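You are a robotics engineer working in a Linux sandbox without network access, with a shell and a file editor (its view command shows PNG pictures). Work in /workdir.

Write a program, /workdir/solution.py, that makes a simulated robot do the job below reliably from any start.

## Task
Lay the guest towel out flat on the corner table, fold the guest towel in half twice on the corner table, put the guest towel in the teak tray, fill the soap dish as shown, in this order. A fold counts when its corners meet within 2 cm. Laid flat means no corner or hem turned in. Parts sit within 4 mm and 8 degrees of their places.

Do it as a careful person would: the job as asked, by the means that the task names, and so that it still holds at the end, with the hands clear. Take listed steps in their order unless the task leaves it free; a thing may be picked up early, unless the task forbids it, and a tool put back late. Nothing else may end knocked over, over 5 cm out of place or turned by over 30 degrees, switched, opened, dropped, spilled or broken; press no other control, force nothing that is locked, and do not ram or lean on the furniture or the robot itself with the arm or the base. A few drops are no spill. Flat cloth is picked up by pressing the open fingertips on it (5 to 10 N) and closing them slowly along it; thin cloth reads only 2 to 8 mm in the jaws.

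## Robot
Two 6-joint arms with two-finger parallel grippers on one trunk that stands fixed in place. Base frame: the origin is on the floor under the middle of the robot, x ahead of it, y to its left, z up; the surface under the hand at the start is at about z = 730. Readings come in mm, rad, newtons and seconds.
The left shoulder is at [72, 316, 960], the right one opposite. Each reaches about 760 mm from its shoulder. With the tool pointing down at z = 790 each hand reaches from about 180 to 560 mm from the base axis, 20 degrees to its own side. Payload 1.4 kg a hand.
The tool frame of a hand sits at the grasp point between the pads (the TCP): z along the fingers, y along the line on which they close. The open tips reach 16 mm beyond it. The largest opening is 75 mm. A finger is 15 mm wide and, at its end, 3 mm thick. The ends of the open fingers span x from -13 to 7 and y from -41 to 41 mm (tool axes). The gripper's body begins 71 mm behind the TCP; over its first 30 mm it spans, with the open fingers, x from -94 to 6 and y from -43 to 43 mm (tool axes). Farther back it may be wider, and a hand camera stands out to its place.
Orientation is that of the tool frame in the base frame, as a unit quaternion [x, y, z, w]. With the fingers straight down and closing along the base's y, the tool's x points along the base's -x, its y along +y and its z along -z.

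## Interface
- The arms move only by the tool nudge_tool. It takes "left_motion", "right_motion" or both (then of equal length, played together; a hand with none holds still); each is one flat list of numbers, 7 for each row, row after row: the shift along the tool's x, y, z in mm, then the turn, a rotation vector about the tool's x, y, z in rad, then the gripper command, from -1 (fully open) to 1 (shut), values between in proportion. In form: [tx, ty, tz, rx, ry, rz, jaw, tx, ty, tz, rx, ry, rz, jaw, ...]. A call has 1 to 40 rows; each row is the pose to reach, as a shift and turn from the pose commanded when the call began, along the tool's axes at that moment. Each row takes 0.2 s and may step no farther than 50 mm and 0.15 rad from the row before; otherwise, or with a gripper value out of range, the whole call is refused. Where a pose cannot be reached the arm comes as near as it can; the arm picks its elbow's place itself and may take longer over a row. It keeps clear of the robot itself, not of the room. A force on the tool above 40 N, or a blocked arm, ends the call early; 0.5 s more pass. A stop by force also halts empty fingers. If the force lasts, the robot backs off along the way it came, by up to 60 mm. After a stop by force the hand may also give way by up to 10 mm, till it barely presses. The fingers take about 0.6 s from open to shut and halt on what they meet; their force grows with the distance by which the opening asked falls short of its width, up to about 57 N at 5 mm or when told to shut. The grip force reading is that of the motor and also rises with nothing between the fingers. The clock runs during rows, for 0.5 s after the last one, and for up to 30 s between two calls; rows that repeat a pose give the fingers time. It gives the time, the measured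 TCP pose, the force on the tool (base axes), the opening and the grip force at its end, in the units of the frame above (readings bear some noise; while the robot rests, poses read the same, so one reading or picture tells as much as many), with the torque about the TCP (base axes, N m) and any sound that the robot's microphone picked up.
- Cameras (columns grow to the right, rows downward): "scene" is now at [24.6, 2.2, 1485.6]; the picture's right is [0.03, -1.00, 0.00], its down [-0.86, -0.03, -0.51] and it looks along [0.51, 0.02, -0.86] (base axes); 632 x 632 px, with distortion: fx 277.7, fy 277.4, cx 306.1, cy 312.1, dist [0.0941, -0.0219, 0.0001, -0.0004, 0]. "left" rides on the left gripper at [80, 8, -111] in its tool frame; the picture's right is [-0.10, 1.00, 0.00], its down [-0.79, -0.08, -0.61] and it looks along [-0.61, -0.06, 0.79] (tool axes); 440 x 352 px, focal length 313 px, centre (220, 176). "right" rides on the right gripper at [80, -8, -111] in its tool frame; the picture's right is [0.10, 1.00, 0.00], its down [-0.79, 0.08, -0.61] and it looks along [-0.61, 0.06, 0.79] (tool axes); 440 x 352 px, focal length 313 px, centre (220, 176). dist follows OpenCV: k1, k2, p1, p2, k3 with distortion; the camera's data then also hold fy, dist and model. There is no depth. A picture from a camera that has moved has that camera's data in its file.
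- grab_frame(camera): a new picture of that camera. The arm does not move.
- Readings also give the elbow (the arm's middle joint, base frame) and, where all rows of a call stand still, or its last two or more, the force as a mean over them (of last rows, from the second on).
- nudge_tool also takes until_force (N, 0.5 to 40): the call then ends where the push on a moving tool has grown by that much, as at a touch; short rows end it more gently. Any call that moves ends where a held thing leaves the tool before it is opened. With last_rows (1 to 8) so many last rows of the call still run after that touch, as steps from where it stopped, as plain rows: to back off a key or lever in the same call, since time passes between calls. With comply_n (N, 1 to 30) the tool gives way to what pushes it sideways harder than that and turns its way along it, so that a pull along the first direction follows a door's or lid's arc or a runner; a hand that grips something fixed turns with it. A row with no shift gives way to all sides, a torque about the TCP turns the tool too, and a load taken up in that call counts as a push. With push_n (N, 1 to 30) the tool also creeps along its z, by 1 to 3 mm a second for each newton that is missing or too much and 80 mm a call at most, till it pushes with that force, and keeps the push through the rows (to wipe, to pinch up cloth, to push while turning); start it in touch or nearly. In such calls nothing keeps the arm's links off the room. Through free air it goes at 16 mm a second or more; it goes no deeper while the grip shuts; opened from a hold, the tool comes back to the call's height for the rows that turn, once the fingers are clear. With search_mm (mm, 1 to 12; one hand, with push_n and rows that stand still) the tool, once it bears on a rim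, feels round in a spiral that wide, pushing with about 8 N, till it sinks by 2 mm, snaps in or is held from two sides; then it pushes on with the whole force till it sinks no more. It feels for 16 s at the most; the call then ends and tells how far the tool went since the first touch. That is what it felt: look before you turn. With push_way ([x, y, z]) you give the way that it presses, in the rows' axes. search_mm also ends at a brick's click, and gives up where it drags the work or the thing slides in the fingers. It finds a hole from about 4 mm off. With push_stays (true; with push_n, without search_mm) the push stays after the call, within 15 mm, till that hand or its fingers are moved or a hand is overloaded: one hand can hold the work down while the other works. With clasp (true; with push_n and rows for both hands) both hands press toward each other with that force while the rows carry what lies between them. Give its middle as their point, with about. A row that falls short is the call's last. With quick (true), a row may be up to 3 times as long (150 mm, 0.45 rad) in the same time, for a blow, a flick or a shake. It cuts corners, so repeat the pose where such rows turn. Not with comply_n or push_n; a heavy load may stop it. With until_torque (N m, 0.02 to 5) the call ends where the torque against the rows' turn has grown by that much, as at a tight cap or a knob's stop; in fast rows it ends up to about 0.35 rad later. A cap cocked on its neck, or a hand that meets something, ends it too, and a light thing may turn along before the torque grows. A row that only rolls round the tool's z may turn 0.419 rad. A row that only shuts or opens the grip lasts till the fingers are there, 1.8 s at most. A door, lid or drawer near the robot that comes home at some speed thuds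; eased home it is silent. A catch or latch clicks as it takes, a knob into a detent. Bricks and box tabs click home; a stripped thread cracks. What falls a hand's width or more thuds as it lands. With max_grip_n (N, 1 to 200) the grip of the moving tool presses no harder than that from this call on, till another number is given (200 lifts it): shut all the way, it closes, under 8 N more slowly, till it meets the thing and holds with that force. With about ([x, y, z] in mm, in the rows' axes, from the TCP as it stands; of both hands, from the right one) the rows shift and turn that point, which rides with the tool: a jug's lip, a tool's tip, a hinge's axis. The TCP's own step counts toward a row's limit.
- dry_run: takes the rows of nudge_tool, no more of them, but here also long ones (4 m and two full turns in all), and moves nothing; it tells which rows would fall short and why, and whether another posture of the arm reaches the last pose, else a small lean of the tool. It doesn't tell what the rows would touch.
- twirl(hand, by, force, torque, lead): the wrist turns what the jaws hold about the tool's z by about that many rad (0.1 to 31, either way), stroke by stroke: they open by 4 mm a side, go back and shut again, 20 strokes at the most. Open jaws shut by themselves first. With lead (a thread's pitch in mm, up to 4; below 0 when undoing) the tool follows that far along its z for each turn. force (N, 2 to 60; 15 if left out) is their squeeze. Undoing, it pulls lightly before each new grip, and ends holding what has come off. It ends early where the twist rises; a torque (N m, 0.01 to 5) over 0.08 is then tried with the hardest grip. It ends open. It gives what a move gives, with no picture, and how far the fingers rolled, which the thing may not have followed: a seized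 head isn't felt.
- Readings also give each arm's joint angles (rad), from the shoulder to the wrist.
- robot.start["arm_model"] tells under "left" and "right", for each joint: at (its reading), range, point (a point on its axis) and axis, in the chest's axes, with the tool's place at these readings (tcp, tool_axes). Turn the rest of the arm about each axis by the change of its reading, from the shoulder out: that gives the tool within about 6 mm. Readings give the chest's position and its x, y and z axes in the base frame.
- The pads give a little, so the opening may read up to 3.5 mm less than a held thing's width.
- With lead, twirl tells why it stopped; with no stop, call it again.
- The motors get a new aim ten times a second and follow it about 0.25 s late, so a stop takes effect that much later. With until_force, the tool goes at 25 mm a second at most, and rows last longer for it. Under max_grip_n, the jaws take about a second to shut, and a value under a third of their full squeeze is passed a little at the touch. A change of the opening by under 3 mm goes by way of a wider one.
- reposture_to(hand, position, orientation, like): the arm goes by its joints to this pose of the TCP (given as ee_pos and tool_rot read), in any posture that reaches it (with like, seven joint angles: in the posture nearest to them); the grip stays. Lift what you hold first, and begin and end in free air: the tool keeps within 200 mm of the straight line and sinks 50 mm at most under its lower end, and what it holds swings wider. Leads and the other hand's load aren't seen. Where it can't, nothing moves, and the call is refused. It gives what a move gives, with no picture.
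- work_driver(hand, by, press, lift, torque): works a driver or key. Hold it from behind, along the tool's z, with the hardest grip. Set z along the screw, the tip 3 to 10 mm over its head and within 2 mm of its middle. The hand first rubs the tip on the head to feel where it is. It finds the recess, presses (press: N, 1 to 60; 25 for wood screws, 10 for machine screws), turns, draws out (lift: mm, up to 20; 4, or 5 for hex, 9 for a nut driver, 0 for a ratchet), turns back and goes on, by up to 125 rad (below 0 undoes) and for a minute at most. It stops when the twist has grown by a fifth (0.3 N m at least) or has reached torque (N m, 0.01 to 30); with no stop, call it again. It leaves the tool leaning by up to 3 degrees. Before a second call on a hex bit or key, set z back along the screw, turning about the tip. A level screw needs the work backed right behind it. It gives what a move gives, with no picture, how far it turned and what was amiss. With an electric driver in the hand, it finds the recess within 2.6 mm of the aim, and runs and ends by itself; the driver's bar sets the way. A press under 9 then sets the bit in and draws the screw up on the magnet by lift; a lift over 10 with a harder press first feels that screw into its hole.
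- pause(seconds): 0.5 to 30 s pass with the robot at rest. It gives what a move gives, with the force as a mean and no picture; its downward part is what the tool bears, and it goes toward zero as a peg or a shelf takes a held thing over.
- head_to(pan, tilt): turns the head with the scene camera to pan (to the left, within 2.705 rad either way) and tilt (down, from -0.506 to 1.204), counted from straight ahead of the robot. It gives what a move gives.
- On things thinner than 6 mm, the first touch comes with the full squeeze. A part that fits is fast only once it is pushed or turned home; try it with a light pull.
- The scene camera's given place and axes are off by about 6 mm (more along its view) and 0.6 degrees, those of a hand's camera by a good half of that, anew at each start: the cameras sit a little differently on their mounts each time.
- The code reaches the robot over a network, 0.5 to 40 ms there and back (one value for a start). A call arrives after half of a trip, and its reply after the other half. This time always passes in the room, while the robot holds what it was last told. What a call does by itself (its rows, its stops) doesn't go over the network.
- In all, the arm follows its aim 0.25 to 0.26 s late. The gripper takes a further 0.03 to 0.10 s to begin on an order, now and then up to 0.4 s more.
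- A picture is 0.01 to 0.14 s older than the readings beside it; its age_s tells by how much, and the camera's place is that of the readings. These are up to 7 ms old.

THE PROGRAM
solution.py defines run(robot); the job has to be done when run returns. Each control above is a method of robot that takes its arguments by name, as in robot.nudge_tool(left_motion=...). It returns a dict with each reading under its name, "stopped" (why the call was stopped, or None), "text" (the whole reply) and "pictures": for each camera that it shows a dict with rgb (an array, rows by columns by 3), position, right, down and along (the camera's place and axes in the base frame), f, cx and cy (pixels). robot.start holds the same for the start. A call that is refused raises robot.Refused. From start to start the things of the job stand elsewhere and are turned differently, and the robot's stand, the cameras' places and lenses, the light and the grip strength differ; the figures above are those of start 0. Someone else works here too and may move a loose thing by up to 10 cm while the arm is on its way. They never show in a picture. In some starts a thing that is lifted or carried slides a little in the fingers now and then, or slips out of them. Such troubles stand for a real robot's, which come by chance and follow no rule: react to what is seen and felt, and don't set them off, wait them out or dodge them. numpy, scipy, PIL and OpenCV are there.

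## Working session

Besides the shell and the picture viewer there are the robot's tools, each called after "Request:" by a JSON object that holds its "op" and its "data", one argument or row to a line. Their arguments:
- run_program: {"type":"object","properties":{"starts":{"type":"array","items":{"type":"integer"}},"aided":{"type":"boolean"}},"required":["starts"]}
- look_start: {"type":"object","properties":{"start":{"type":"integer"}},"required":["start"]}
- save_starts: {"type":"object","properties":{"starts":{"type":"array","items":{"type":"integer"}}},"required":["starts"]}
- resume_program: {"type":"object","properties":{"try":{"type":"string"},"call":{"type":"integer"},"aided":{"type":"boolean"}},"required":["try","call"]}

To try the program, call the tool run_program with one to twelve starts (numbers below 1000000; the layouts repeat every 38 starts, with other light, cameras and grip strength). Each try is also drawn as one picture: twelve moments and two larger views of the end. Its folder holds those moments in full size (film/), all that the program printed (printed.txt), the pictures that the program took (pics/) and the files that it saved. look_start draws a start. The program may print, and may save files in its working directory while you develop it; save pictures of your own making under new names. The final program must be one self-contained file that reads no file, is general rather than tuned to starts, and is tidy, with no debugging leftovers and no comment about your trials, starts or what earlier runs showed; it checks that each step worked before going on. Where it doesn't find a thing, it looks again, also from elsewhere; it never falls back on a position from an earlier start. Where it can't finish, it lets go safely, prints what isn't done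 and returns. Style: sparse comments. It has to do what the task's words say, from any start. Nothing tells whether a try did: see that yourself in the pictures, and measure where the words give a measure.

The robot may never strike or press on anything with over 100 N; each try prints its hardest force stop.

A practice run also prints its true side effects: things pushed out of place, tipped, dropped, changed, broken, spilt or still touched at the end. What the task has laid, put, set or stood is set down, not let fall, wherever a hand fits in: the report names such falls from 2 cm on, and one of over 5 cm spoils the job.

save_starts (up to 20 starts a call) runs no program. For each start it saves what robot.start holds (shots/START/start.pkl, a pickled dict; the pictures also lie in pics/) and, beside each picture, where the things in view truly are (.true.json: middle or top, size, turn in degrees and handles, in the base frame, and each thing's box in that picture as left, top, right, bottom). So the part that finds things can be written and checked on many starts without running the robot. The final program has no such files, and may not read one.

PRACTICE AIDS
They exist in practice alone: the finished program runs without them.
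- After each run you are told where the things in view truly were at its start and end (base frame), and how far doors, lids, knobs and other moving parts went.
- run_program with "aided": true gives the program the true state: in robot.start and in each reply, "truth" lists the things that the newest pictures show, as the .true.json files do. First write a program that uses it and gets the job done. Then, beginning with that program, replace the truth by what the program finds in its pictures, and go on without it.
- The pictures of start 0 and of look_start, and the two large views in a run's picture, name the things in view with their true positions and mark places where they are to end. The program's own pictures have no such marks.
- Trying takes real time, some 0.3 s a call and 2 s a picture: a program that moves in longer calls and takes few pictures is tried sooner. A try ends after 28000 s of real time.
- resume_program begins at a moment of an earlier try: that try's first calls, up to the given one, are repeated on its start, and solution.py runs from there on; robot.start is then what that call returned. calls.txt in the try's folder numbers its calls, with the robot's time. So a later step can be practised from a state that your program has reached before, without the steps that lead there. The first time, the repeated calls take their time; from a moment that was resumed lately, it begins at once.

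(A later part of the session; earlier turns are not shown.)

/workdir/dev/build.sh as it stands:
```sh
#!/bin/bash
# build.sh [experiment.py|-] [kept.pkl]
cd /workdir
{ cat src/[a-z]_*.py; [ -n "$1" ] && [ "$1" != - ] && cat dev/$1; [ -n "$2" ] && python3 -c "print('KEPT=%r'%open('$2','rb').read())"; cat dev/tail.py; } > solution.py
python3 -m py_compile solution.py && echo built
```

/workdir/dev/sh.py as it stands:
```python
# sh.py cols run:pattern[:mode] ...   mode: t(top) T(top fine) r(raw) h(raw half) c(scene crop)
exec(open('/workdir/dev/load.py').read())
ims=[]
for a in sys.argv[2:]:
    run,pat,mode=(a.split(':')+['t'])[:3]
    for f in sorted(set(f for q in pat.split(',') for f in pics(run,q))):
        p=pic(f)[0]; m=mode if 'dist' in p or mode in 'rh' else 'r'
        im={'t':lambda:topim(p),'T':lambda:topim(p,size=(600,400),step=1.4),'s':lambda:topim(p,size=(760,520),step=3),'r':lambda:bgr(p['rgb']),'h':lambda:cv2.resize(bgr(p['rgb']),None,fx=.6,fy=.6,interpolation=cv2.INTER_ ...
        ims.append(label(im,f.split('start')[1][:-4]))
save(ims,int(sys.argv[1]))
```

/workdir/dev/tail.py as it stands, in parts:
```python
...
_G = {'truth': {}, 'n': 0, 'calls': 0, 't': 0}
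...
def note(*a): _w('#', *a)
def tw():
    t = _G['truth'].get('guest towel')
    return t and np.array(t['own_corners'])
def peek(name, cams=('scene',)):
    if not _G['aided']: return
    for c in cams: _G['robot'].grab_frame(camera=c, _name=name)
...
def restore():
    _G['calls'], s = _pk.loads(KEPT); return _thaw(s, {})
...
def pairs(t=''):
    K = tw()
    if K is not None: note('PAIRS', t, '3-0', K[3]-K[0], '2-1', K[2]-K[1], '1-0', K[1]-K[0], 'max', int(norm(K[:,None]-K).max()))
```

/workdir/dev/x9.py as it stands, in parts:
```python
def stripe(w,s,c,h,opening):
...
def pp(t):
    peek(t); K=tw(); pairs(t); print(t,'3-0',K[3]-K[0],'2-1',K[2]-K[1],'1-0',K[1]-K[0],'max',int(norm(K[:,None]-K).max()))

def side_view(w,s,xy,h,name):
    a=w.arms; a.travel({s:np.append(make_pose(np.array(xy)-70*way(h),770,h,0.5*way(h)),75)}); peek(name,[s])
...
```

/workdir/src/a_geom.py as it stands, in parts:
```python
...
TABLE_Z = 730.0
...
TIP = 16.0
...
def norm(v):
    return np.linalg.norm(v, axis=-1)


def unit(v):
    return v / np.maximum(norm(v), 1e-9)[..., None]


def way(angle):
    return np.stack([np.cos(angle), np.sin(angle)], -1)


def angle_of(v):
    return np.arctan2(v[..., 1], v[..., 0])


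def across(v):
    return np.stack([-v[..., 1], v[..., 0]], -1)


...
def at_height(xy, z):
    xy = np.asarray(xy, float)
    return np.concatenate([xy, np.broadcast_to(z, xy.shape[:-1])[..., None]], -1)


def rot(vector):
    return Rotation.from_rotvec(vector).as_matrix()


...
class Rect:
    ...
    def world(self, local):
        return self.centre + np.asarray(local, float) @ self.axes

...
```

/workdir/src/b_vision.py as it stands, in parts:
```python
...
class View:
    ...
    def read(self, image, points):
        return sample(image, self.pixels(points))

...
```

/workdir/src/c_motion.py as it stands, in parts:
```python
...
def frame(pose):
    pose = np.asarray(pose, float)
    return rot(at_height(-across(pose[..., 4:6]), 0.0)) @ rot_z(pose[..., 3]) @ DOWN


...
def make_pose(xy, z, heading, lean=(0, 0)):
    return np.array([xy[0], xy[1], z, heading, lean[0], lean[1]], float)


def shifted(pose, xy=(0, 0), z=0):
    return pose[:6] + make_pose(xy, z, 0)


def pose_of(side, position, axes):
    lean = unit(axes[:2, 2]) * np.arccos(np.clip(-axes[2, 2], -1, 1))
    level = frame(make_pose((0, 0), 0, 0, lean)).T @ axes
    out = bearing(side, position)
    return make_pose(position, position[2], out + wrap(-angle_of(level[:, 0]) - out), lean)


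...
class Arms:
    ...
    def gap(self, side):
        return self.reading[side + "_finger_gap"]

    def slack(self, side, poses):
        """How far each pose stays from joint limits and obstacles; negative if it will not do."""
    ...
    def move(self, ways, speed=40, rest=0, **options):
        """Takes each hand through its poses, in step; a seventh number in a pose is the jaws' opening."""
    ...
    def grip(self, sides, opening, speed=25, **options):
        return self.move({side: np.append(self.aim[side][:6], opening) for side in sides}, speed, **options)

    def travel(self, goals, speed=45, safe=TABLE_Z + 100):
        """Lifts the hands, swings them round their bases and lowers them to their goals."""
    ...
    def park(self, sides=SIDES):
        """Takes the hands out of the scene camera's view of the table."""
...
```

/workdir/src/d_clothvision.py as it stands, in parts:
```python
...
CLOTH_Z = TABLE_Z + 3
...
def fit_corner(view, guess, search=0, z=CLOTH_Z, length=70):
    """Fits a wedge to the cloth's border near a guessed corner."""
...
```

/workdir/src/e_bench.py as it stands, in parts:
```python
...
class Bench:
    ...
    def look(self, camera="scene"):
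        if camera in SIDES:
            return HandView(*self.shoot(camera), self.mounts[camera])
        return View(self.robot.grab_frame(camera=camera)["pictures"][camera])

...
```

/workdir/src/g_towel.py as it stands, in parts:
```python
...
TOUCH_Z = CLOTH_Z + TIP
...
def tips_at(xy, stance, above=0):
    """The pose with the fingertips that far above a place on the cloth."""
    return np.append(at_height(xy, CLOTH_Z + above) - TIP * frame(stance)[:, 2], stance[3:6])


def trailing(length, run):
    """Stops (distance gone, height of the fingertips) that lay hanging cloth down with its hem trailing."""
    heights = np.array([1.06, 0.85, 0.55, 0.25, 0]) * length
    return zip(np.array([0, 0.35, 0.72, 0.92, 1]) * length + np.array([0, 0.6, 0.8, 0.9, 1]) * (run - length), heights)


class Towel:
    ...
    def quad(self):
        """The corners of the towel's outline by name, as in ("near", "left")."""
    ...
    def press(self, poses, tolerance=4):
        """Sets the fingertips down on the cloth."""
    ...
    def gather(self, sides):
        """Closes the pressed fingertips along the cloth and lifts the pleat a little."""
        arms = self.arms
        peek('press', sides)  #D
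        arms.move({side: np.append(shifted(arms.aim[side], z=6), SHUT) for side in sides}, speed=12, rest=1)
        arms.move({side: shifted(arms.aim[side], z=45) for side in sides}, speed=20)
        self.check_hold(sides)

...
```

View /workdir/v/s.png

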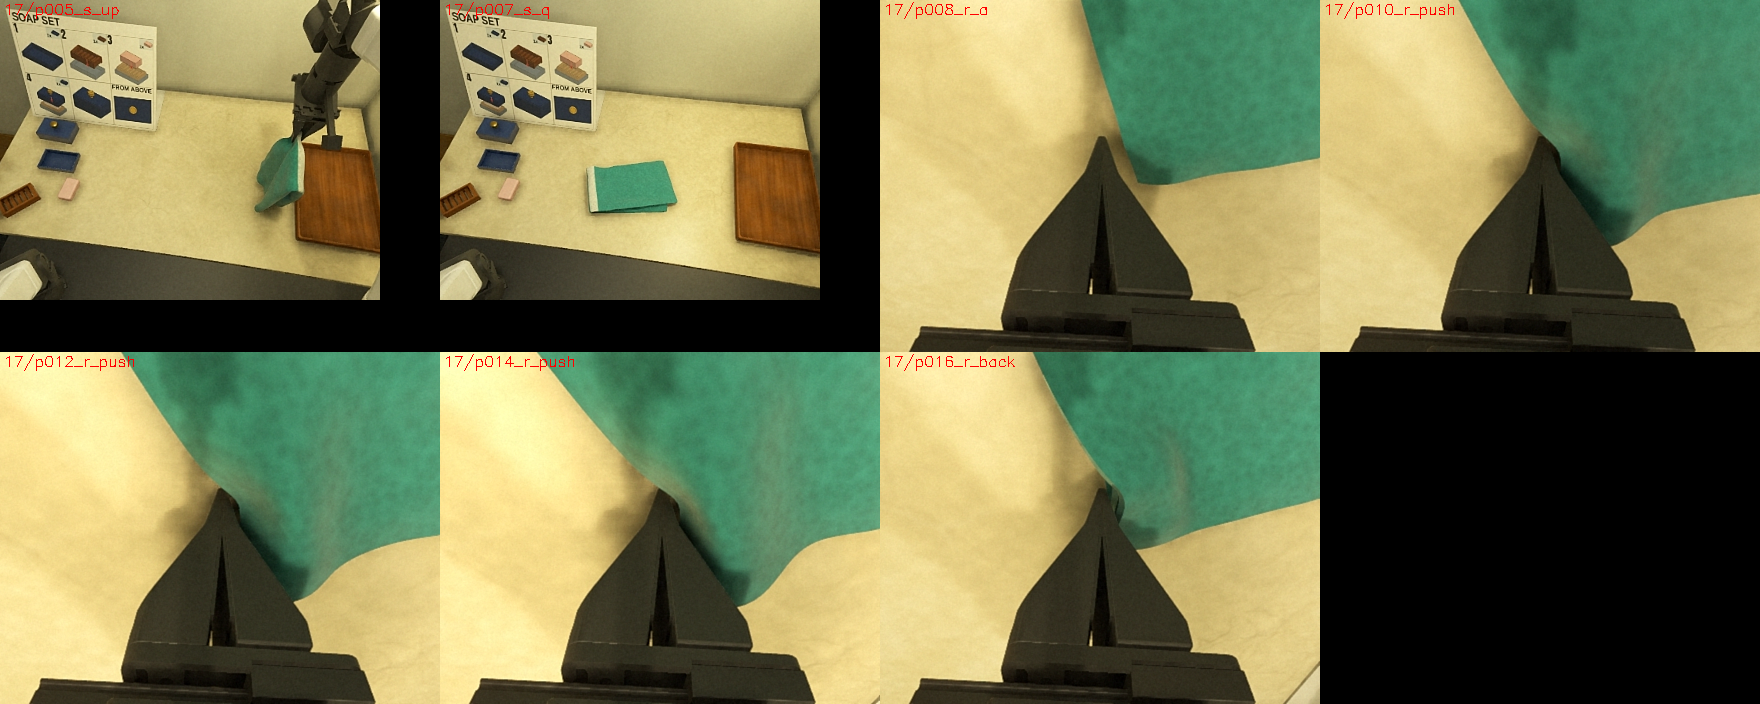

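```bash
cd /workdir && python3 - <<'E'
s=open('dev/x9.py').read()
s=s[:s.index('def side_view')]+'''
def lay1(w,s,end,d,h,L,run,tilt,lean,top=12):
    a=w.arms; R0=frame(make_pose((0,0),0,h)); u=at_height(across(d),0.); n=at_height(across(way(h)),0.); W=[]
    for (gone,height),sl in zip(trailing(L,run),(0,.15,.4,.7,1)):
        R=rot(u*sl*np.pi/2)@rot(-n*tilt)@rot(u*sl*(lean-np.pi/2))@R0
        tip=at_height(end+(gone-run)*d,CLOTH_Z+top+height); W.append(pose_of(s,tip-TIP*R[:,2],R))
    note('slack',a.slack(s,np.array(W)))
    up=shifted(W[0],z=15); first=up.copy(); first[:2]=a.aim[s][:2]
    a.move({s:[first,up]},speed=20,rest=3); pp('up'); a.move({s:W},speed=20,rest=1); pp('down'); peek('down',[s])
def experiment(robot):
    S=restore(); w=S['w']; a=w.arms; b=w.bench; site=w.site
    OFF,OP,TILT=50,75,.4
    Q,o=w.quad(); c=np.mean([q.tip for q in Q.values()],0); h=angle_of(Q['near','left'].tip-Q['near','right'].tip)-np.pi/2
    s='right'; c,_=stripe(w,s,c,h,OP); d=-site.axes[1]
    P=make_pose(c+OFF*way(h),TOUCH_Z-4,h); w.press({s:P},1.5); w.gather([s]); print(a.gap(s)); pp('held')
    lay1(w,s,site.world((OFF*.6,-140)),d,site.yaw,220+OFF*.4,270,TILT,.8)
    a.move({s:[np.append(shifted(a.aim[s],15*d,8),35),shifted(a.aim[s],60*d,60)]},speed=14); a.park(); pp('q')
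    Q,o=w.quad(); n,f=Q['near',s].tip,Q['far',s].tip; d=unit(n-Q['near','left'].tip); h=angle_of(d)+np.pi/2
    mid=(n+f)/2; a.travel({s:np.append(make_pose(mid-30*d,TOUCH_Z+50,h),75)}); v=b.look(s)
    T=np.array(_G['truth']['guest towel']['corners']); T=T[np.argsort(T[:,1])][:2,:2]; note(mid,T); mid=T.mean(0)
    P=make_pose(mid-42*d,TOUCH_Z,h); w.press({s:P},1.5); w.gather([s]); print(a.gap(s)); pp('held'); peek('held',[s])
    d=-site.axes[1]; lay1(w,s,site.world((0,-140)),d,site.yaw,190,250,0,0)
    a.move({s:[np.append(shifted(a.aim[s],z=-12),0),np.append(shifted(a.aim[s],38*d,-12),75),shifted(a.aim[s],45*d,60)]},speed=12); a.park(); pp('t')
'''
open('dev/x9.py','w').write(s)
E
dev/build.sh x9.py runs/020_start17/keep_half.pkl
```

```text
built
```

Request:
{"op": "resume_program", "data": {
  "try": "020_start17",
  "call": 100,
  "aided": true
}}

```text
start 17: the program ran to its end; ended at 240 s after 37 calls; force stops 0; side effects: none; picture: runs/025_start17/film.png
truly, at the start (base frame, mm): guest towel middle [376.0, 196.0, 753.0], its own corners [[378.0, 302.0, 733.0], [349.0, 139.0, 733.0], [409.0, 27.0, 733.0], [420.0, 320.0, 733.0]], 23% lying open; corner table top [495.0, 80.0, 730.0], turned -90.0 degrees; vanity tray top [439.0, -254.0, 736.0], turned -74.0 degrees; soap drainer middle [289.0, 532.0, 741.0], turned 136.0 degrees; soap bar middle [341.0, 408.0, 740.0], turned -4.0 degrees; dish lid middle [541.0, 511.0, 756.0], turned -94.0 degrees; soap dish middle [432.0, 470.0, 738.0], turned -90.0 degrees; teak tray middle [439.0, -254.0, 744.0], turned -74.0 degrees
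truly, at the end (base frame, mm): guest towel middle [392.0, -45.0, 743.0], its own corners [[439.0, 84.0, 738.0], [439.0, 83.0, 733.0], [480.0, 41.0, 733.0], [441.0, 79.0, 745.0]], 28% lying open; corner table top [495.0, 80.0, 730.0], turned -90.0 degrees; vanity tray top [439.0, -362.0, 736.0], turned -91.0 degrees; soap drainer middle [289.0, 532.0, 741.0], turned 136.0 degrees; soap bar middle [341.0, 408.0, 740.0], turned -4.0 degrees; dish lid middle [541.0, 511.0, 756.0], turned -94.0 degrees
8.6
held 3-0 [-7.  2.  6.] 2-1 [7. 3. 5.] 1-0 [   1. -408.    0.] max 410
up 3-0 [-16.  28.  -5.] 2-1 [-28. -38.  29.] 1-0 [-10. -14.  -2.] max 88
down 3-0 [-2. 10. 11.] 2-1 [ -8. -62.   0.] 1-0 [-31. -25.   0.] max 104
q 3-0 [-2.  9. 11.] 2-1 [ -9. -63.   0.] 1-0 [-31. -24.   0.] max 103
14.9
held 3-0 [-5.  7. 10.] 2-1 [-18. -78.   0.] 1-0 [ 1. -6. -1.] max 92
up 3-0 [ 1. 12. 13.] 2-1 [35. -5. 17.] 1-0 [ -4. -11.  -8.] max 41
down 3-0 [ 3. -4.  8.] 2-1 [ 40. -43.   0.] 1-0 [ 0. -1. -5.] max 59
t 3-0 [ 2. -5.  7.] 2-1 [ 41. -42.   0.] 1-0 [ 0. -1. -5.] max 59
calls 137 sim 239.8 real 255
```

```bash
cd /workdir && grep slack runs/025*/log.txt; python3 dev/sh.py 5 025:_s_up,_s_q,r_down,r_held,r_press,s_t:c
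```

```text
# slack [-94.3  22.4  97.3  86.9  17.7]
# slack [-96.3 -24.9  33.1  58.4  75.2]
```

View /workdir/v/s.png

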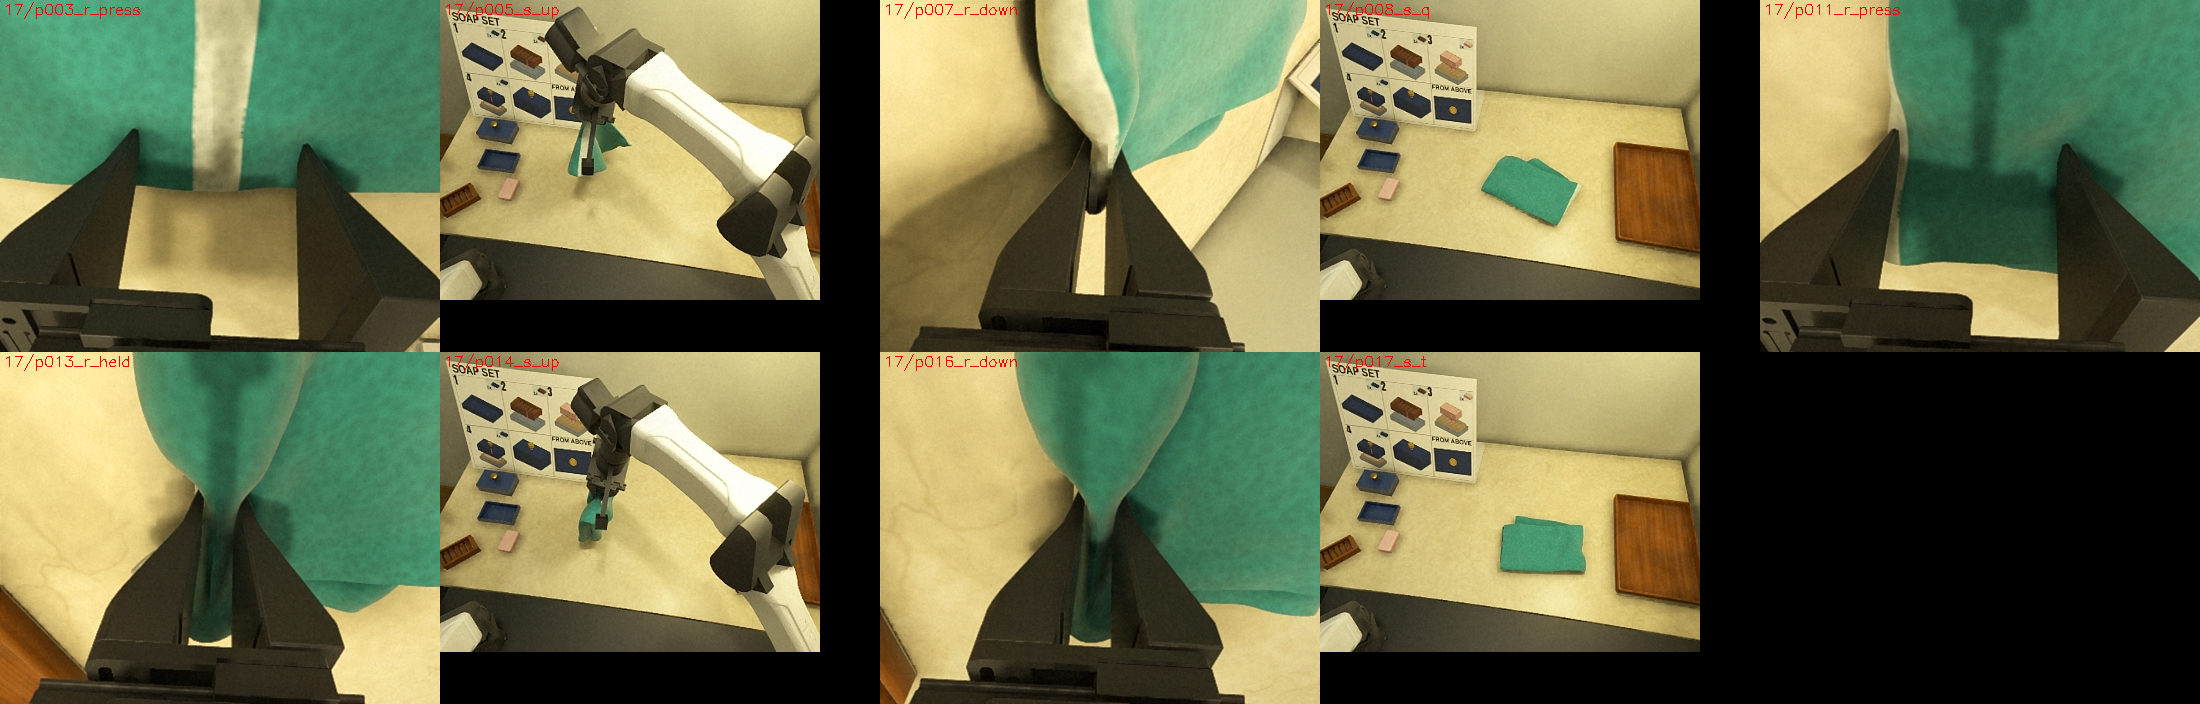

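```bash
cd /workdir && python3 - <<'E'
s=open('dev/x9.py').read()
s=s.replace("rot(u*sl*(lean-np.pi/2))","rot(u*(lean-sl*np.pi/2))").replace("OFF,OP,TILT=50,75,.4","OFF,OP,TILT=18,75,0").replace("site.world((OFF*.6,-140)),d,site.yaw,220+OFF*.4,270,TILT,.8","site.world((-20,-170)),d,site.yaw,215,320,TILT,.8")
s=s.replace("d=-site.axes[1]; lay1(w,s,site.world((0,-140)),d,site.yaw,190,250,0,0)","d=-site.axes[1]; lay1(w,s,site.world((-50,-200)),d,site.yaw,175,250,0,0)")
open('dev/x9.py','w').write(s)
E
dev/build.sh x9.py runs/020_start17/keep_half.pkl
```

```text
built
```

Request:
{"op": "resume_program", "data": {
  "try": "020_start17",
  "call": 100,
  "aided": true
}}

```text
start 17: the program ran to its end; ended at 235 s after 38 calls; force stops 0; side effects: none; picture: runs/026_start17/film.png
truly, at the start (base frame, mm): guest towel middle [376.0, 196.0, 753.0], its own corners [[378.0, 302.0, 733.0], [349.0, 139.0, 733.0], [409.0, 27.0, 733.0], [420.0, 320.0, 733.0]], 23% lying open; corner table top [495.0, 80.0, 730.0], turned -90.0 degrees; vanity tray top [439.0, -254.0, 736.0], turned -74.0 degrees; soap drainer middle [289.0, 532.0, 741.0], turned 136.0 degrees; soap bar middle [341.0, 408.0, 740.0], turned -4.0 degrees; dish lid middle [541.0, 511.0, 756.0], turned -94.0 degrees; soap dish middle [432.0, 470.0, 738.0], turned -90.0 degrees; teak tray middle [439.0, -254.0, 744.0], turned -74.0 degrees
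truly, at the end (base frame, mm): guest towel middle [340.0, -120.0, 743.0], its own corners [[405.0, 5.0, 739.0], [400.0, 3.0, 733.0], [421.0, -34.0, 734.0], [414.0, -2.0, 739.0]], 27% lying open; corner table top [495.0, 80.0, 730.0], turned -90.0 degrees; vanity tray top [439.0, -362.0, 736.0], turned -91.0 degrees; soap drainer middle [289.0, 532.0, 741.0], turned 136.0 degrees; soap bar middle [341.0, 408.0, 740.0], turned -4.0 degrees; dish lid middle [541.0, 511.0, 756.0], turned -94.0 degrees
8.9
held 3-0 [-7.  1.  6.] 2-1 [5. 6. 4.] 1-0 [  -4. -414.    0.] max 415
up 3-0 [ 1.  2. 14.] 2-1 [  5. -33.  15.] 1-0 [-5. -5.  1.] max 41
down 3-0 [ 6. -9.  3.] 2-1 [ 31. -42.   4.] 1-0 [-10.  -5.  -5.] max 52
q 3-0 [ 6. -8.  3.] 2-1 [ 31. -43.   3.] 1-0 [-10.  -4.  -5.] max 53
16.2
held 3-0 [ 6. -9.  3.] 2-1 [ 27. -43.   3.] 1-0 [-9. -4. -5.] max 50
up 3-0 [ 8. -1. 14.] 2-1 [  9. -16.  14.] 1-0 [-9. -6. -6.] max 26
down 3-0 [ 9. -8.  1.] 2-1 [ 21. -37.   0.] 1-0 [-6. -3. -5.] max 43
t 3-0 [ 9. -7.  0.] 2-1 [ 21. -37.   1.] 1-0 [-5. -2. -6.] max 42
calls 138 sim 234.9 real 235
```

```bash
cd /workdir && grep slack runs/026*/log.txt; python3 dev/sh.py 5 026:_s_up,_s_q,r_down,r_held,r_press,s_t:c
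```

```text
# slack [33.5 63.2 54.3 51.2 17.3]
# slack [-29.4  25.7  54.3  58.3  53.5]
```

View /workdir/v/s.png

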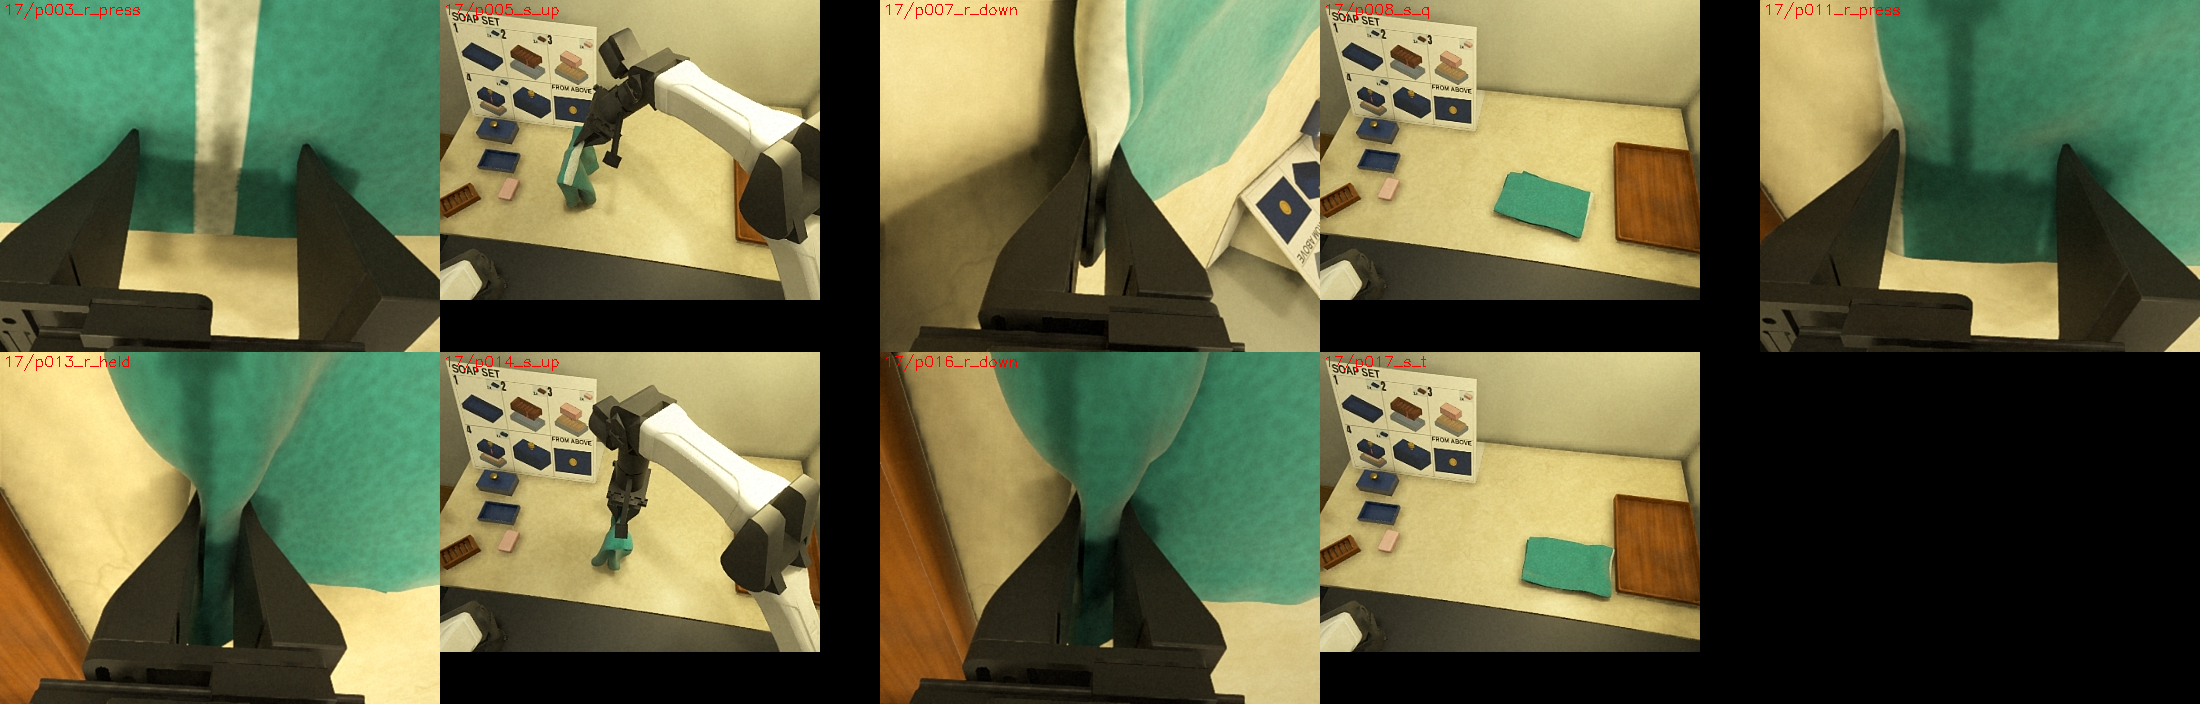

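```bash
cd /workdir && cat > dev/x10.py <<'E'
def pp(t):
    peek(t); K=tw(); pairs(t); print(t,'3-0',K[3]-K[0],'2-1',K[2]-K[1],'1-0',K[1]-K[0],'max',int(norm(K[:,None]-K).max()))
def lowtip(xy,z,h,d,lean,op):
    "pose with the lower fingertip at xy,z; fingers point along d"
    st=make_pose((0,0),0,h,lean*d); up=at_height(d*np.cos(lean),np.sin(lean))
    return np.r_[at_height(xy,z)-TIP*frame(st)[:,2]+up*(op/2+3),st[3:],op]
def experiment(robot):
    S=restore(); w=S['w']; a=w.arms; b=w.bench; site=w.site
    s='right'; OP=50; LEAN=.85
    Q,o=w.quad(); n,f=Q['near',s].tip,Q['far',s].tip; h=angle_of(f-n); u=across(way(h)); mid=(n+f)/2+15*way(h)
    a.travel({s:lowtip(mid-15*u,TABLE_Z+30,h,u,LEAN,OP)}); v=b.look(s)
    c=fit_corner(v,Q['far',s],27,z=738); note(c.tip-f,c.fit); mid+=c.tip-f
    a.move({s:lowtip(mid-20*u,TABLE_Z-5,h,u,LEAN,OP)},speed=12,rest=1); peek('a',[s])
    a.move({s:lowtip(mid+15*u,TABLE_Z-5,h,u,LEAN,OP)},speed=8,rest=1); peek('b',[s])
    a.move({s:lowtip(mid+40*u,TABLE_Z-5,h,u,LEAN,OP)},speed=8,rest=1); peek('c',[s])
    a.move({s:lowtip(mid+40*u,TABLE_Z-2,h,u,LEAN,0)},speed=12,rest=1); peek('d',[s]); print(a.gap(s)); pp('held')
    p0=mid
    a.move({s:[make_pose(p0+60*u,900,h,0*u),make_pose(p0-10*u,1010,h,0*u)]},speed=20,rest=2); pp('up')
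    K=tw(); end=K[K[:,2]<750].mean(0); d=(end[:2]-p0)@u; note('d',d)
    st=make_pose((0,0),0,h,-0.2*u)
    way_=[tips_at(p0+x*u,st,z) for x,z in ((d-190,200),(d-90,110),(d-45,45),(d-35,25))]
    note(a.slack(s,np.array(way_)))
    a.move({s:way_},speed=20,rest=2); pp('down'); peek('down',[s])
    a.grip([s],60,speed=12); peek('open',[s]); pp('open')
    a.move({s:[shifted(a.aim[s],45*u,10),shifted(a.aim[s],45*u,80)]},speed=15); peek('out',[s])
    a.park(); pp('q')
E
dev/build.sh x10.py runs/020_start17/keep_half.pkl
```

```text
built
```

Request:
{"op": "resume_program", "data": {
  "try": "020_start17",
  "call": 100,
  "aided": true
}}

```text
start 17: the program ran to its end; ended at 208 s after 24 calls; force stops 0; side effects: none; picture: runs/027_start17/film.png
truly, at the start (base frame, mm): guest towel middle [376.0, 196.0, 753.0], its own corners [[378.0, 302.0, 733.0], [349.0, 139.0, 733.0], [409.0, 27.0, 733.0], [420.0, 320.0, 733.0]], 23% lying open; corner table top [495.0, 80.0, 730.0], turned -90.0 degrees; vanity tray top [439.0, -254.0, 736.0], turned -74.0 degrees; soap drainer middle [289.0, 532.0, 741.0], turned 136.0 degrees; soap bar middle [341.0, 408.0, 740.0], turned -4.0 degrees; dish lid middle [541.0, 511.0, 756.0], turned -94.0 degrees; soap dish middle [432.0, 470.0, 738.0], turned -90.0 degrees; teak tray middle [439.0, -254.0, 744.0], turned -74.0 degrees
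truly, at the end (base frame, mm): guest towel middle [384.0, -37.0, 743.0], its own corners [[439.0, 116.0, 733.0], [331.0, -159.0, 753.0], [394.0, 111.0, 769.0], [435.0, 111.0, 739.0]], 29% lying open; corner table top [495.0, 80.0, 730.0], turned -90.0 degrees; vanity tray top [439.0, -362.0, 736.0], turned -91.0 degrees; soap drainer middle [289.0, 532.0, 741.0], turned 136.0 degrees; soap bar middle [341.0, 408.0, 740.0], turned -4.0 degrees; dish lid middle [541.0, 511.0, 756.0], turned -94.0 degrees
4.6
held 3-0 [-7.  1.  6.] 2-1 [-3. -6. 13.] 1-0 [  -1. -441.   -1.] max 448
up 3-0 [-5. -5.  6.] 2-1 [110.  13. 238.] 1-0 [-120. -363.   34.] max 443
down 3-0 [-5. -5.  6.] 2-1 [ 84. 216.  20.] 1-0 [-110. -274.   21.] max 296
open 3-0 [-5. -5.  6.] 2-1 [ 87. 213.   3.] 1-0 [-108. -275.   20.] max 296
q 3-0 [-4. -5.  6.] 2-1 [ 63. 270.  16.] 1-0 [-108. -275.   20.] max 296
calls 124 sim 207.8 real 111
```

```bash
cd /workdir && grep -v pic runs/027*/log.txt | head -9|cut -c1-150; python3 dev/sh.py 5 027:r_a,r_b,r_c,r_d,_s_up,_s_q,r_open,r_out:c
```

```text
102 t178  r n17 [ 394.5 -242.6  793.3] [ 4 -3 48] F [0 0 1] g 50.2
# [-1.  13.5] 0.64
104 t180  r n5 [ 397.3 -230.4  780.4] [ 2 -3 51] F [-3 -2 10] g 49.7
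106 t182  r n6 [ 394.8 -193.9  767.3] [ 3 -3 51] F [ 1 -2  3] g 50.0
108 t184  r n5 [ 391. -169.  766.] [ 3 -3 51] F [ 1 -1  3] g 50.0
110 t185  r n6 [ 389.2 -182.3  750.5] [ 4 -4 48] F [-1  1  3] g 4.6
# PAIRS held 3-0 [-7.  1.  6.] 2-1 [-3. -6. 13.] 1-0 [  -1. -441.   -1.] max 448
113 t190  r n18 [ 390.7 -225.7 1008.9] [4 2 3] F [2 1 0] g 4.3
# PAIRS up 3-0 [-5. -5.  6.] 2-1 [110.  13. 238.] 1-0 [-120. -363.   34.] max 443
```

View /workdir/v/s.png

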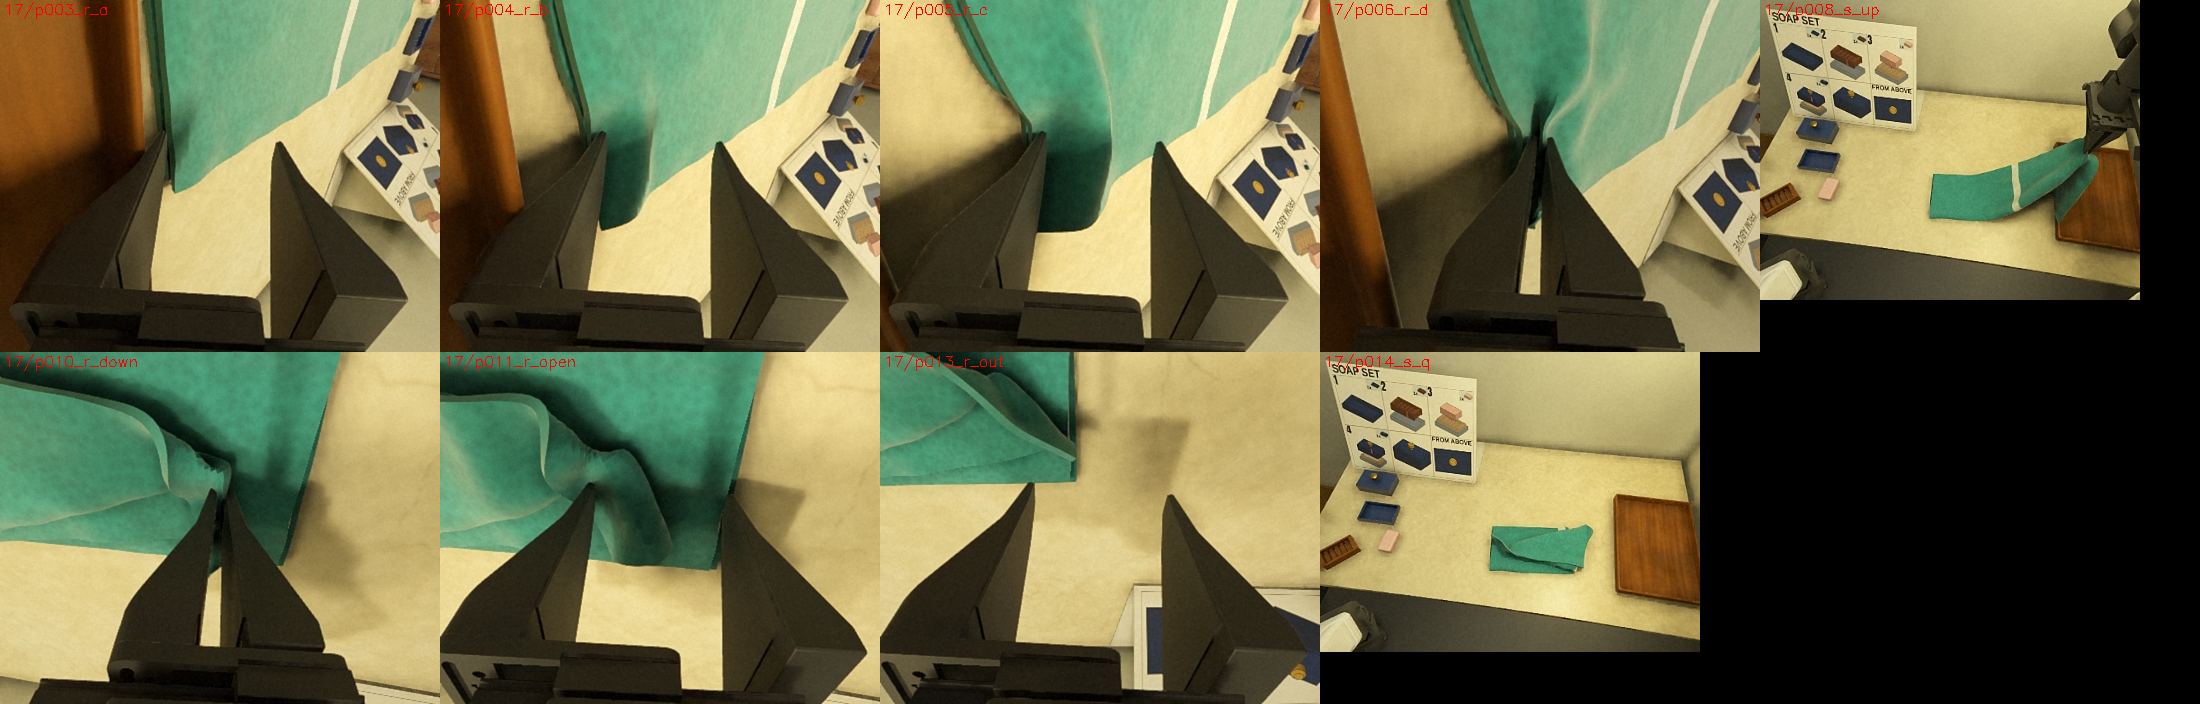

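```bash
cd /workdir && python3 - <<'E'
s=open('dev/x10.py').read()
i=s.index("    a.travel({s:lowtip"); j=s.index("    p0=mid")
s=s[:i]+'''    OP=64; a.travel({s:np.append(make_pose(mid+35*u,TOUCH_Z+35,h),OP)}); v=b.look(s)
    c=fit_corner(v,Q['far',s],27,z=738); note(c.tip-f,c.fit); mid+=c.tip-f
    w.press({s:make_pose(mid+(OP/2+6)*u,TOUCH_Z-4,h)},1.5); w.gather([s]); peek('d',[s]); print(a.gap(s)); pp('held')
'''+s[j:]
s=s.replace("((d-190,200),(d-90,110),(d-45,45),(d-35,25))","((d-230,190),(d-130,110),(d-88,50),(d-78,32))").replace("p0-10*u,1010","p0+10*u,980").replace("a.grip([s],60","a.grip([s],75").replace("shifted(a.aim[s],45*u,10),shifted(a.aim[s],45*u,80)","shifted(a.aim[s],50*u,0),shifted(a.aim[s],110*u,-5),shifted(a.aim[s],110*u,80)")
open('dev/x10.py','w').write(s)
E
dev/build.sh x10.py runs/020_start17/keep_half.pkl
```

```text
built
```

Request:
{"op": "resume_program", "data": {
  "try": "020_start17",
  "call": 100,
  "aided": true
}}

```text
start 17: the program ran to its end; ended at 207 s after 22 calls; force stops 0; side effects: none; picture: runs/028_start17/film.png
truly, at the start (base frame, mm): guest towel middle [376.0, 196.0, 753.0], its own corners [[378.0, 302.0, 733.0], [349.0, 139.0, 733.0], [409.0, 27.0, 733.0], [420.0, 320.0, 733.0]], 23% lying open; corner table top [495.0, 80.0, 730.0], turned -90.0 degrees; vanity tray top [439.0, -254.0, 736.0], turned -74.0 degrees; soap drainer middle [289.0, 532.0, 741.0], turned 136.0 degrees; soap bar middle [341.0, 408.0, 740.0], turned -4.0 degrees; dish lid middle [541.0, 511.0, 756.0], turned -94.0 degrees; soap dish middle [432.0, 470.0, 738.0], turned -90.0 degrees; teak tray middle [439.0, -254.0, 744.0], turned -74.0 degrees
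truly, at the end (base frame, mm): guest towel middle [363.0, -36.0, 743.0], its own corners [[440.0, 91.0, 733.0], [420.0, -12.0, 757.0], [427.0, 62.0, 772.0], [433.0, 91.0, 739.0]], 26% lying open; corner table top [495.0, 80.0, 730.0], turned -90.0 degrees; vanity tray top [439.0, -362.0, 736.0], turned -91.0 degrees; soap drainer middle [289.0, 532.0, 741.0], turned 136.0 degrees; soap bar middle [341.0, 408.0, 740.0], turned -4.0 degrees; dish lid middle [541.0, 511.0, 756.0], turned -94.0 degrees
8.4
held 3-0 [-7.  0.  6.] 2-1 [12. 11. 28.] 1-0 [  -8. -450.    0.] max 450
up 3-0 [-7.  1.  6.] 2-1 [13.  6. 33.] 1-0 [ -12. -311.  196.] max 381
down 3-0 [-7.  1.  6.] 2-1 [12. 19. 13.] 1-0 [ -22. -109.   22.] max 113
open 3-0 [-7.  0.  6.] 2-1 [13. 24.  9.] 1-0 [ -20. -104.   23.] max 108
q 3-0 [-7.  0.  6.] 2-1 [ 7. 74. 15.] 1-0 [ -20. -103.   24.] max 107
calls 122 sim 207.0 real 111
```

```bash
cd /workdir && python3 dev/sh.py 4 028:r_press,r_d,_s_up,_s_q,r_open,r_out:c
```

```text
(no output)
```

View /workdir/v/s.png

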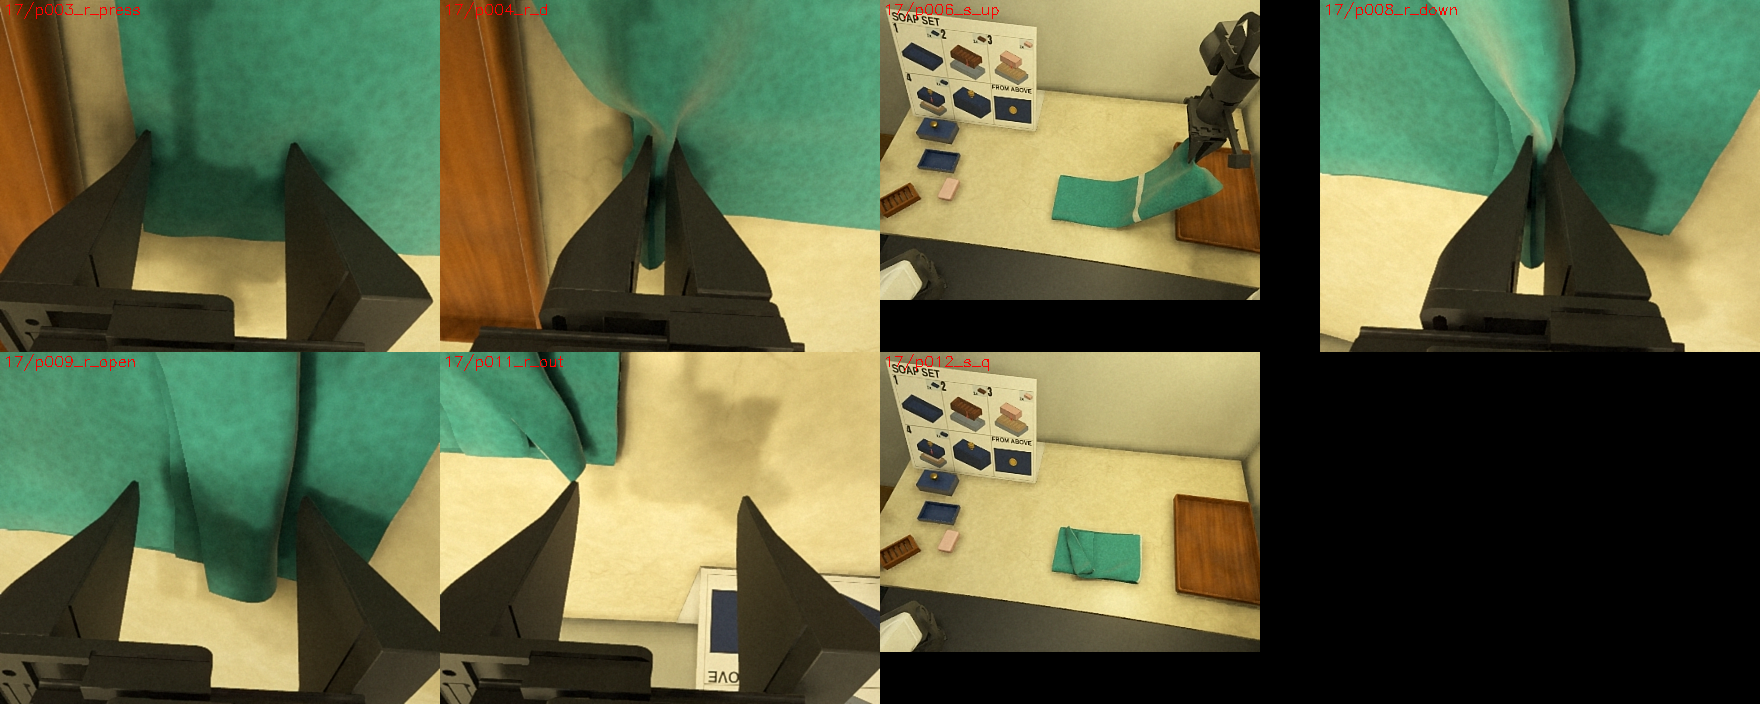

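```bash
cd /workdir && python3 - <<'E'
s=open('dev/x9.py').read()
s=s[:s.index('def pp')]+'''
def pp(t):
    peek(t); K=tw(); pairs(t); print(t,'3-0',K[3]-K[0],'2-1',K[2]-K[1],'1-0',K[1]-K[0],'max',int(norm(K[:,None]-K).max()))
def lay1(w,s,end,d,h,stops,tilt,lean,speed=20):
    a=w.arms; R0=frame(make_pose((0,0),0,h)); u=at_height(across(d),0.); n=at_height(across(way(h)),0.); W=[]
    for (gone,height) in stops:
        sl=1-height/stops[0][1]
        R=rot(u*sl*np.pi/2)@rot(-n*tilt)@rot(u*(lean-sl*np.pi/2))@R0
        tip=at_height(end+(gone-stops[-1][0])*d,CLOTH_Z+12+height); W.append(pose_of(s,tip-TIP*R[:,2],R))
    note('slack',a.slack(s,np.array(W)))
    up=shifted(W[0],z=15); first=up.copy(); first[:2]=(a.aim[s][:2]+up[:2])/2
    a.move({s:[first,up]},speed=30,rest=3); pp('up'); a.move({s:W},speed=speed,rest=1); pp('   down')
def experiment(robot):
    S=restore(); w=S['w']; a=w.arms; b=w.bench; site=w.site
    OFF,OP=54,75
    Q,o=w.quad(); c=np.mean([q.tip for q in Q.values()],0); h=angle_of(Q['near','left'].tip-Q['near','right'].tip)-np.pi/2
    s='right'; c,_=stripe(w,s,c,h,OP); d=-site.axes[1]
    P=make_pose(c+OFF*way(h),TOUCH_Z-4,h); w.press({s:P},1.5); w.gather([s]); print(a.gap(s)); pp('held')
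    LONG=list(trailing(230,320)); SHORT=[(0,245),(15,215),(60,160),(130,80),(195,0)]; COMB=[(0,245),(30,205),(130,185),(200,130),(270,55),(300,0)]
    for name,st,tilt in (('long',LONG,0),('short',SHORT,0),('comb',COMB,0),('long',LONG,-.2),('short',SHORT,-.2),('long',LONG,.25),('short',SHORT,.25)):
        print(name,tilt); lay1(w,s,site.world((10,-170)),d,site.yaw,st,tilt,.8)
'''
open('dev/x9.py','w').write(s)
E
dev/build.sh x9.py runs/020_start17/keep_half.pkl
```

```text
built
```

Request:
{"op": "resume_program", "data": {
  "try": "020_start17",
  "call": 100,
  "aided": true
}}

```text
start 17: the program ran to its end; ended at 254 s after 38 calls; force stops 0; side effects: guest towel is still touched; picture: runs/029_start17/film.png
truly, at the start (base frame, mm): guest towel middle [376.0, 196.0, 753.0], its own corners [[378.0, 302.0, 733.0], [349.0, 139.0, 733.0], [409.0, 27.0, 733.0], [420.0, 320.0, 733.0]], 23% lying open; corner table top [495.0, 80.0, 730.0], turned -90.0 degrees; vanity tray top [439.0, -254.0, 736.0], turned -74.0 degrees; soap drainer middle [289.0, 532.0, 741.0], turned 136.0 degrees; soap bar middle [341.0, 408.0, 740.0], turned -4.0 degrees; dish lid middle [541.0, 511.0, 756.0], turned -94.0 degrees; soap dish middle [432.0, 470.0, 738.0], turned -90.0 degrees; teak tray middle [439.0, -254.0, 744.0], turned -74.0 degrees
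truly, at the end (base frame, mm): guest towel middle [378.0, -40.0, 744.0], its own corners [[451.0, 33.0, 733.0], [441.0, 19.0, 732.0], [430.0, -16.0, 733.0], [468.0, 50.0, 742.0]], 27% lying open; corner table top [495.0, 80.0, 730.0], turned -90.0 degrees; vanity tray top [439.0, -362.0, 736.0], turned -91.0 degrees; soap drainer middle [289.0, 532.0, 741.0], turned 136.0 degrees; soap bar middle [341.0, 408.0, 740.0], turned -4.0 degrees; dish lid middle [541.0, 511.0, 756.0], turned -94.0 degrees; teak tray middle [439.0, -362.0, 744.0], turned -91.0 degrees
8.9
held 3-0 [-7.  2.  6.] 2-1 [8. 1. 5.] 1-0 [   0. -405.    0.] max 407
long 0
up 3-0 [-4. 11. 10.] 2-1 [-17. -27.  -4.] 1-0 [ -4. -10.  11.] max 51
   down 3-0 [-5.  2.  6.] 2-1 [-68. -28.   0.] 1-0 [ -7. -15.   0.] max 86
short 0
up 3-0 [ 0. 12. 10.] 2-1 [-35. -24.  -1.] 1-0 [ -8. -10.   7.] max 63
   down 3-0 [21. 22.  5.] 2-1 [-13. -25.   1.] 1-0 [-12. -15.  -1.] max 77
comb 0
up 3-0 [ 5. 14. 10.] 2-1 [-18. -22.   0.] 1-0 [-13. -13.   8.] max 60
   down 3-0 [-2.  0.  8.] 2-1 [-49. -15.   0.] 1-0 [-19. -24.   0.] max 78
long -0.2
up 3-0 [ 2. 12. 12.] 2-1 [-23. -17.  -7.] 1-0 [-20. -15.   9.] max 63
   down 3-0 [-2.  2.  7.] 2-1 [-49. -19.   0.] 1-0 [-18. -24.   0.] max 79
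short -0.2
up 3-0 [ 4. 14. 11.] 2-1 [-24. -15.  -6.] 1-0 [-23.  -9.   8.] max 64
   down 3-0 [17. 19.  7.] 2-1 [-27. -22.   0.] 1-0 [-12. -21.  -1.] max 83
long 0.25
up 3-0 [ 6. 14.  8.] 2-1 [-17. -24.   3.] 1-0 [-15. -10.   8.] max 61
   down 3-0 [-1.  3.  8.] 2-1 [-42. -20.  -1.] 1-0 [-21. -20.   0.] max 75
short 0.25
up 3-0 [ 7. 14.  8.] 2-1 [-21. -28.   7.] 1-0 [-15.  -6.   7.] max 64
   down 3-0 [17. 17.  9.] 2-1 [-11. -35.   1.] 1-0 [-10. -14.  -1.] max 76
calls 138 sim 253.5 real 340
```

```bash
cd /workdir && grep slack runs/029*/log.txt; python3 dev/sh.py 6 029:_s_up:c 029:down:s
```

```text
# slack [ 5.5 62.  53.7 51.  17.3]
# slack [61.  61.5 57.6 52.7 17.3]
# slack [15.7 47.7 60.6 54.9 51.  17.3]
# slack [-15.2  48.7  48.   49.7  17.1]
# slack [35.8 45.5 48.4 48.8 17.1]
# slack [34.1 78.6 66.6 58.8 17.5]
# slack [75.8 76.4 73.5 64.1 17.5]
```

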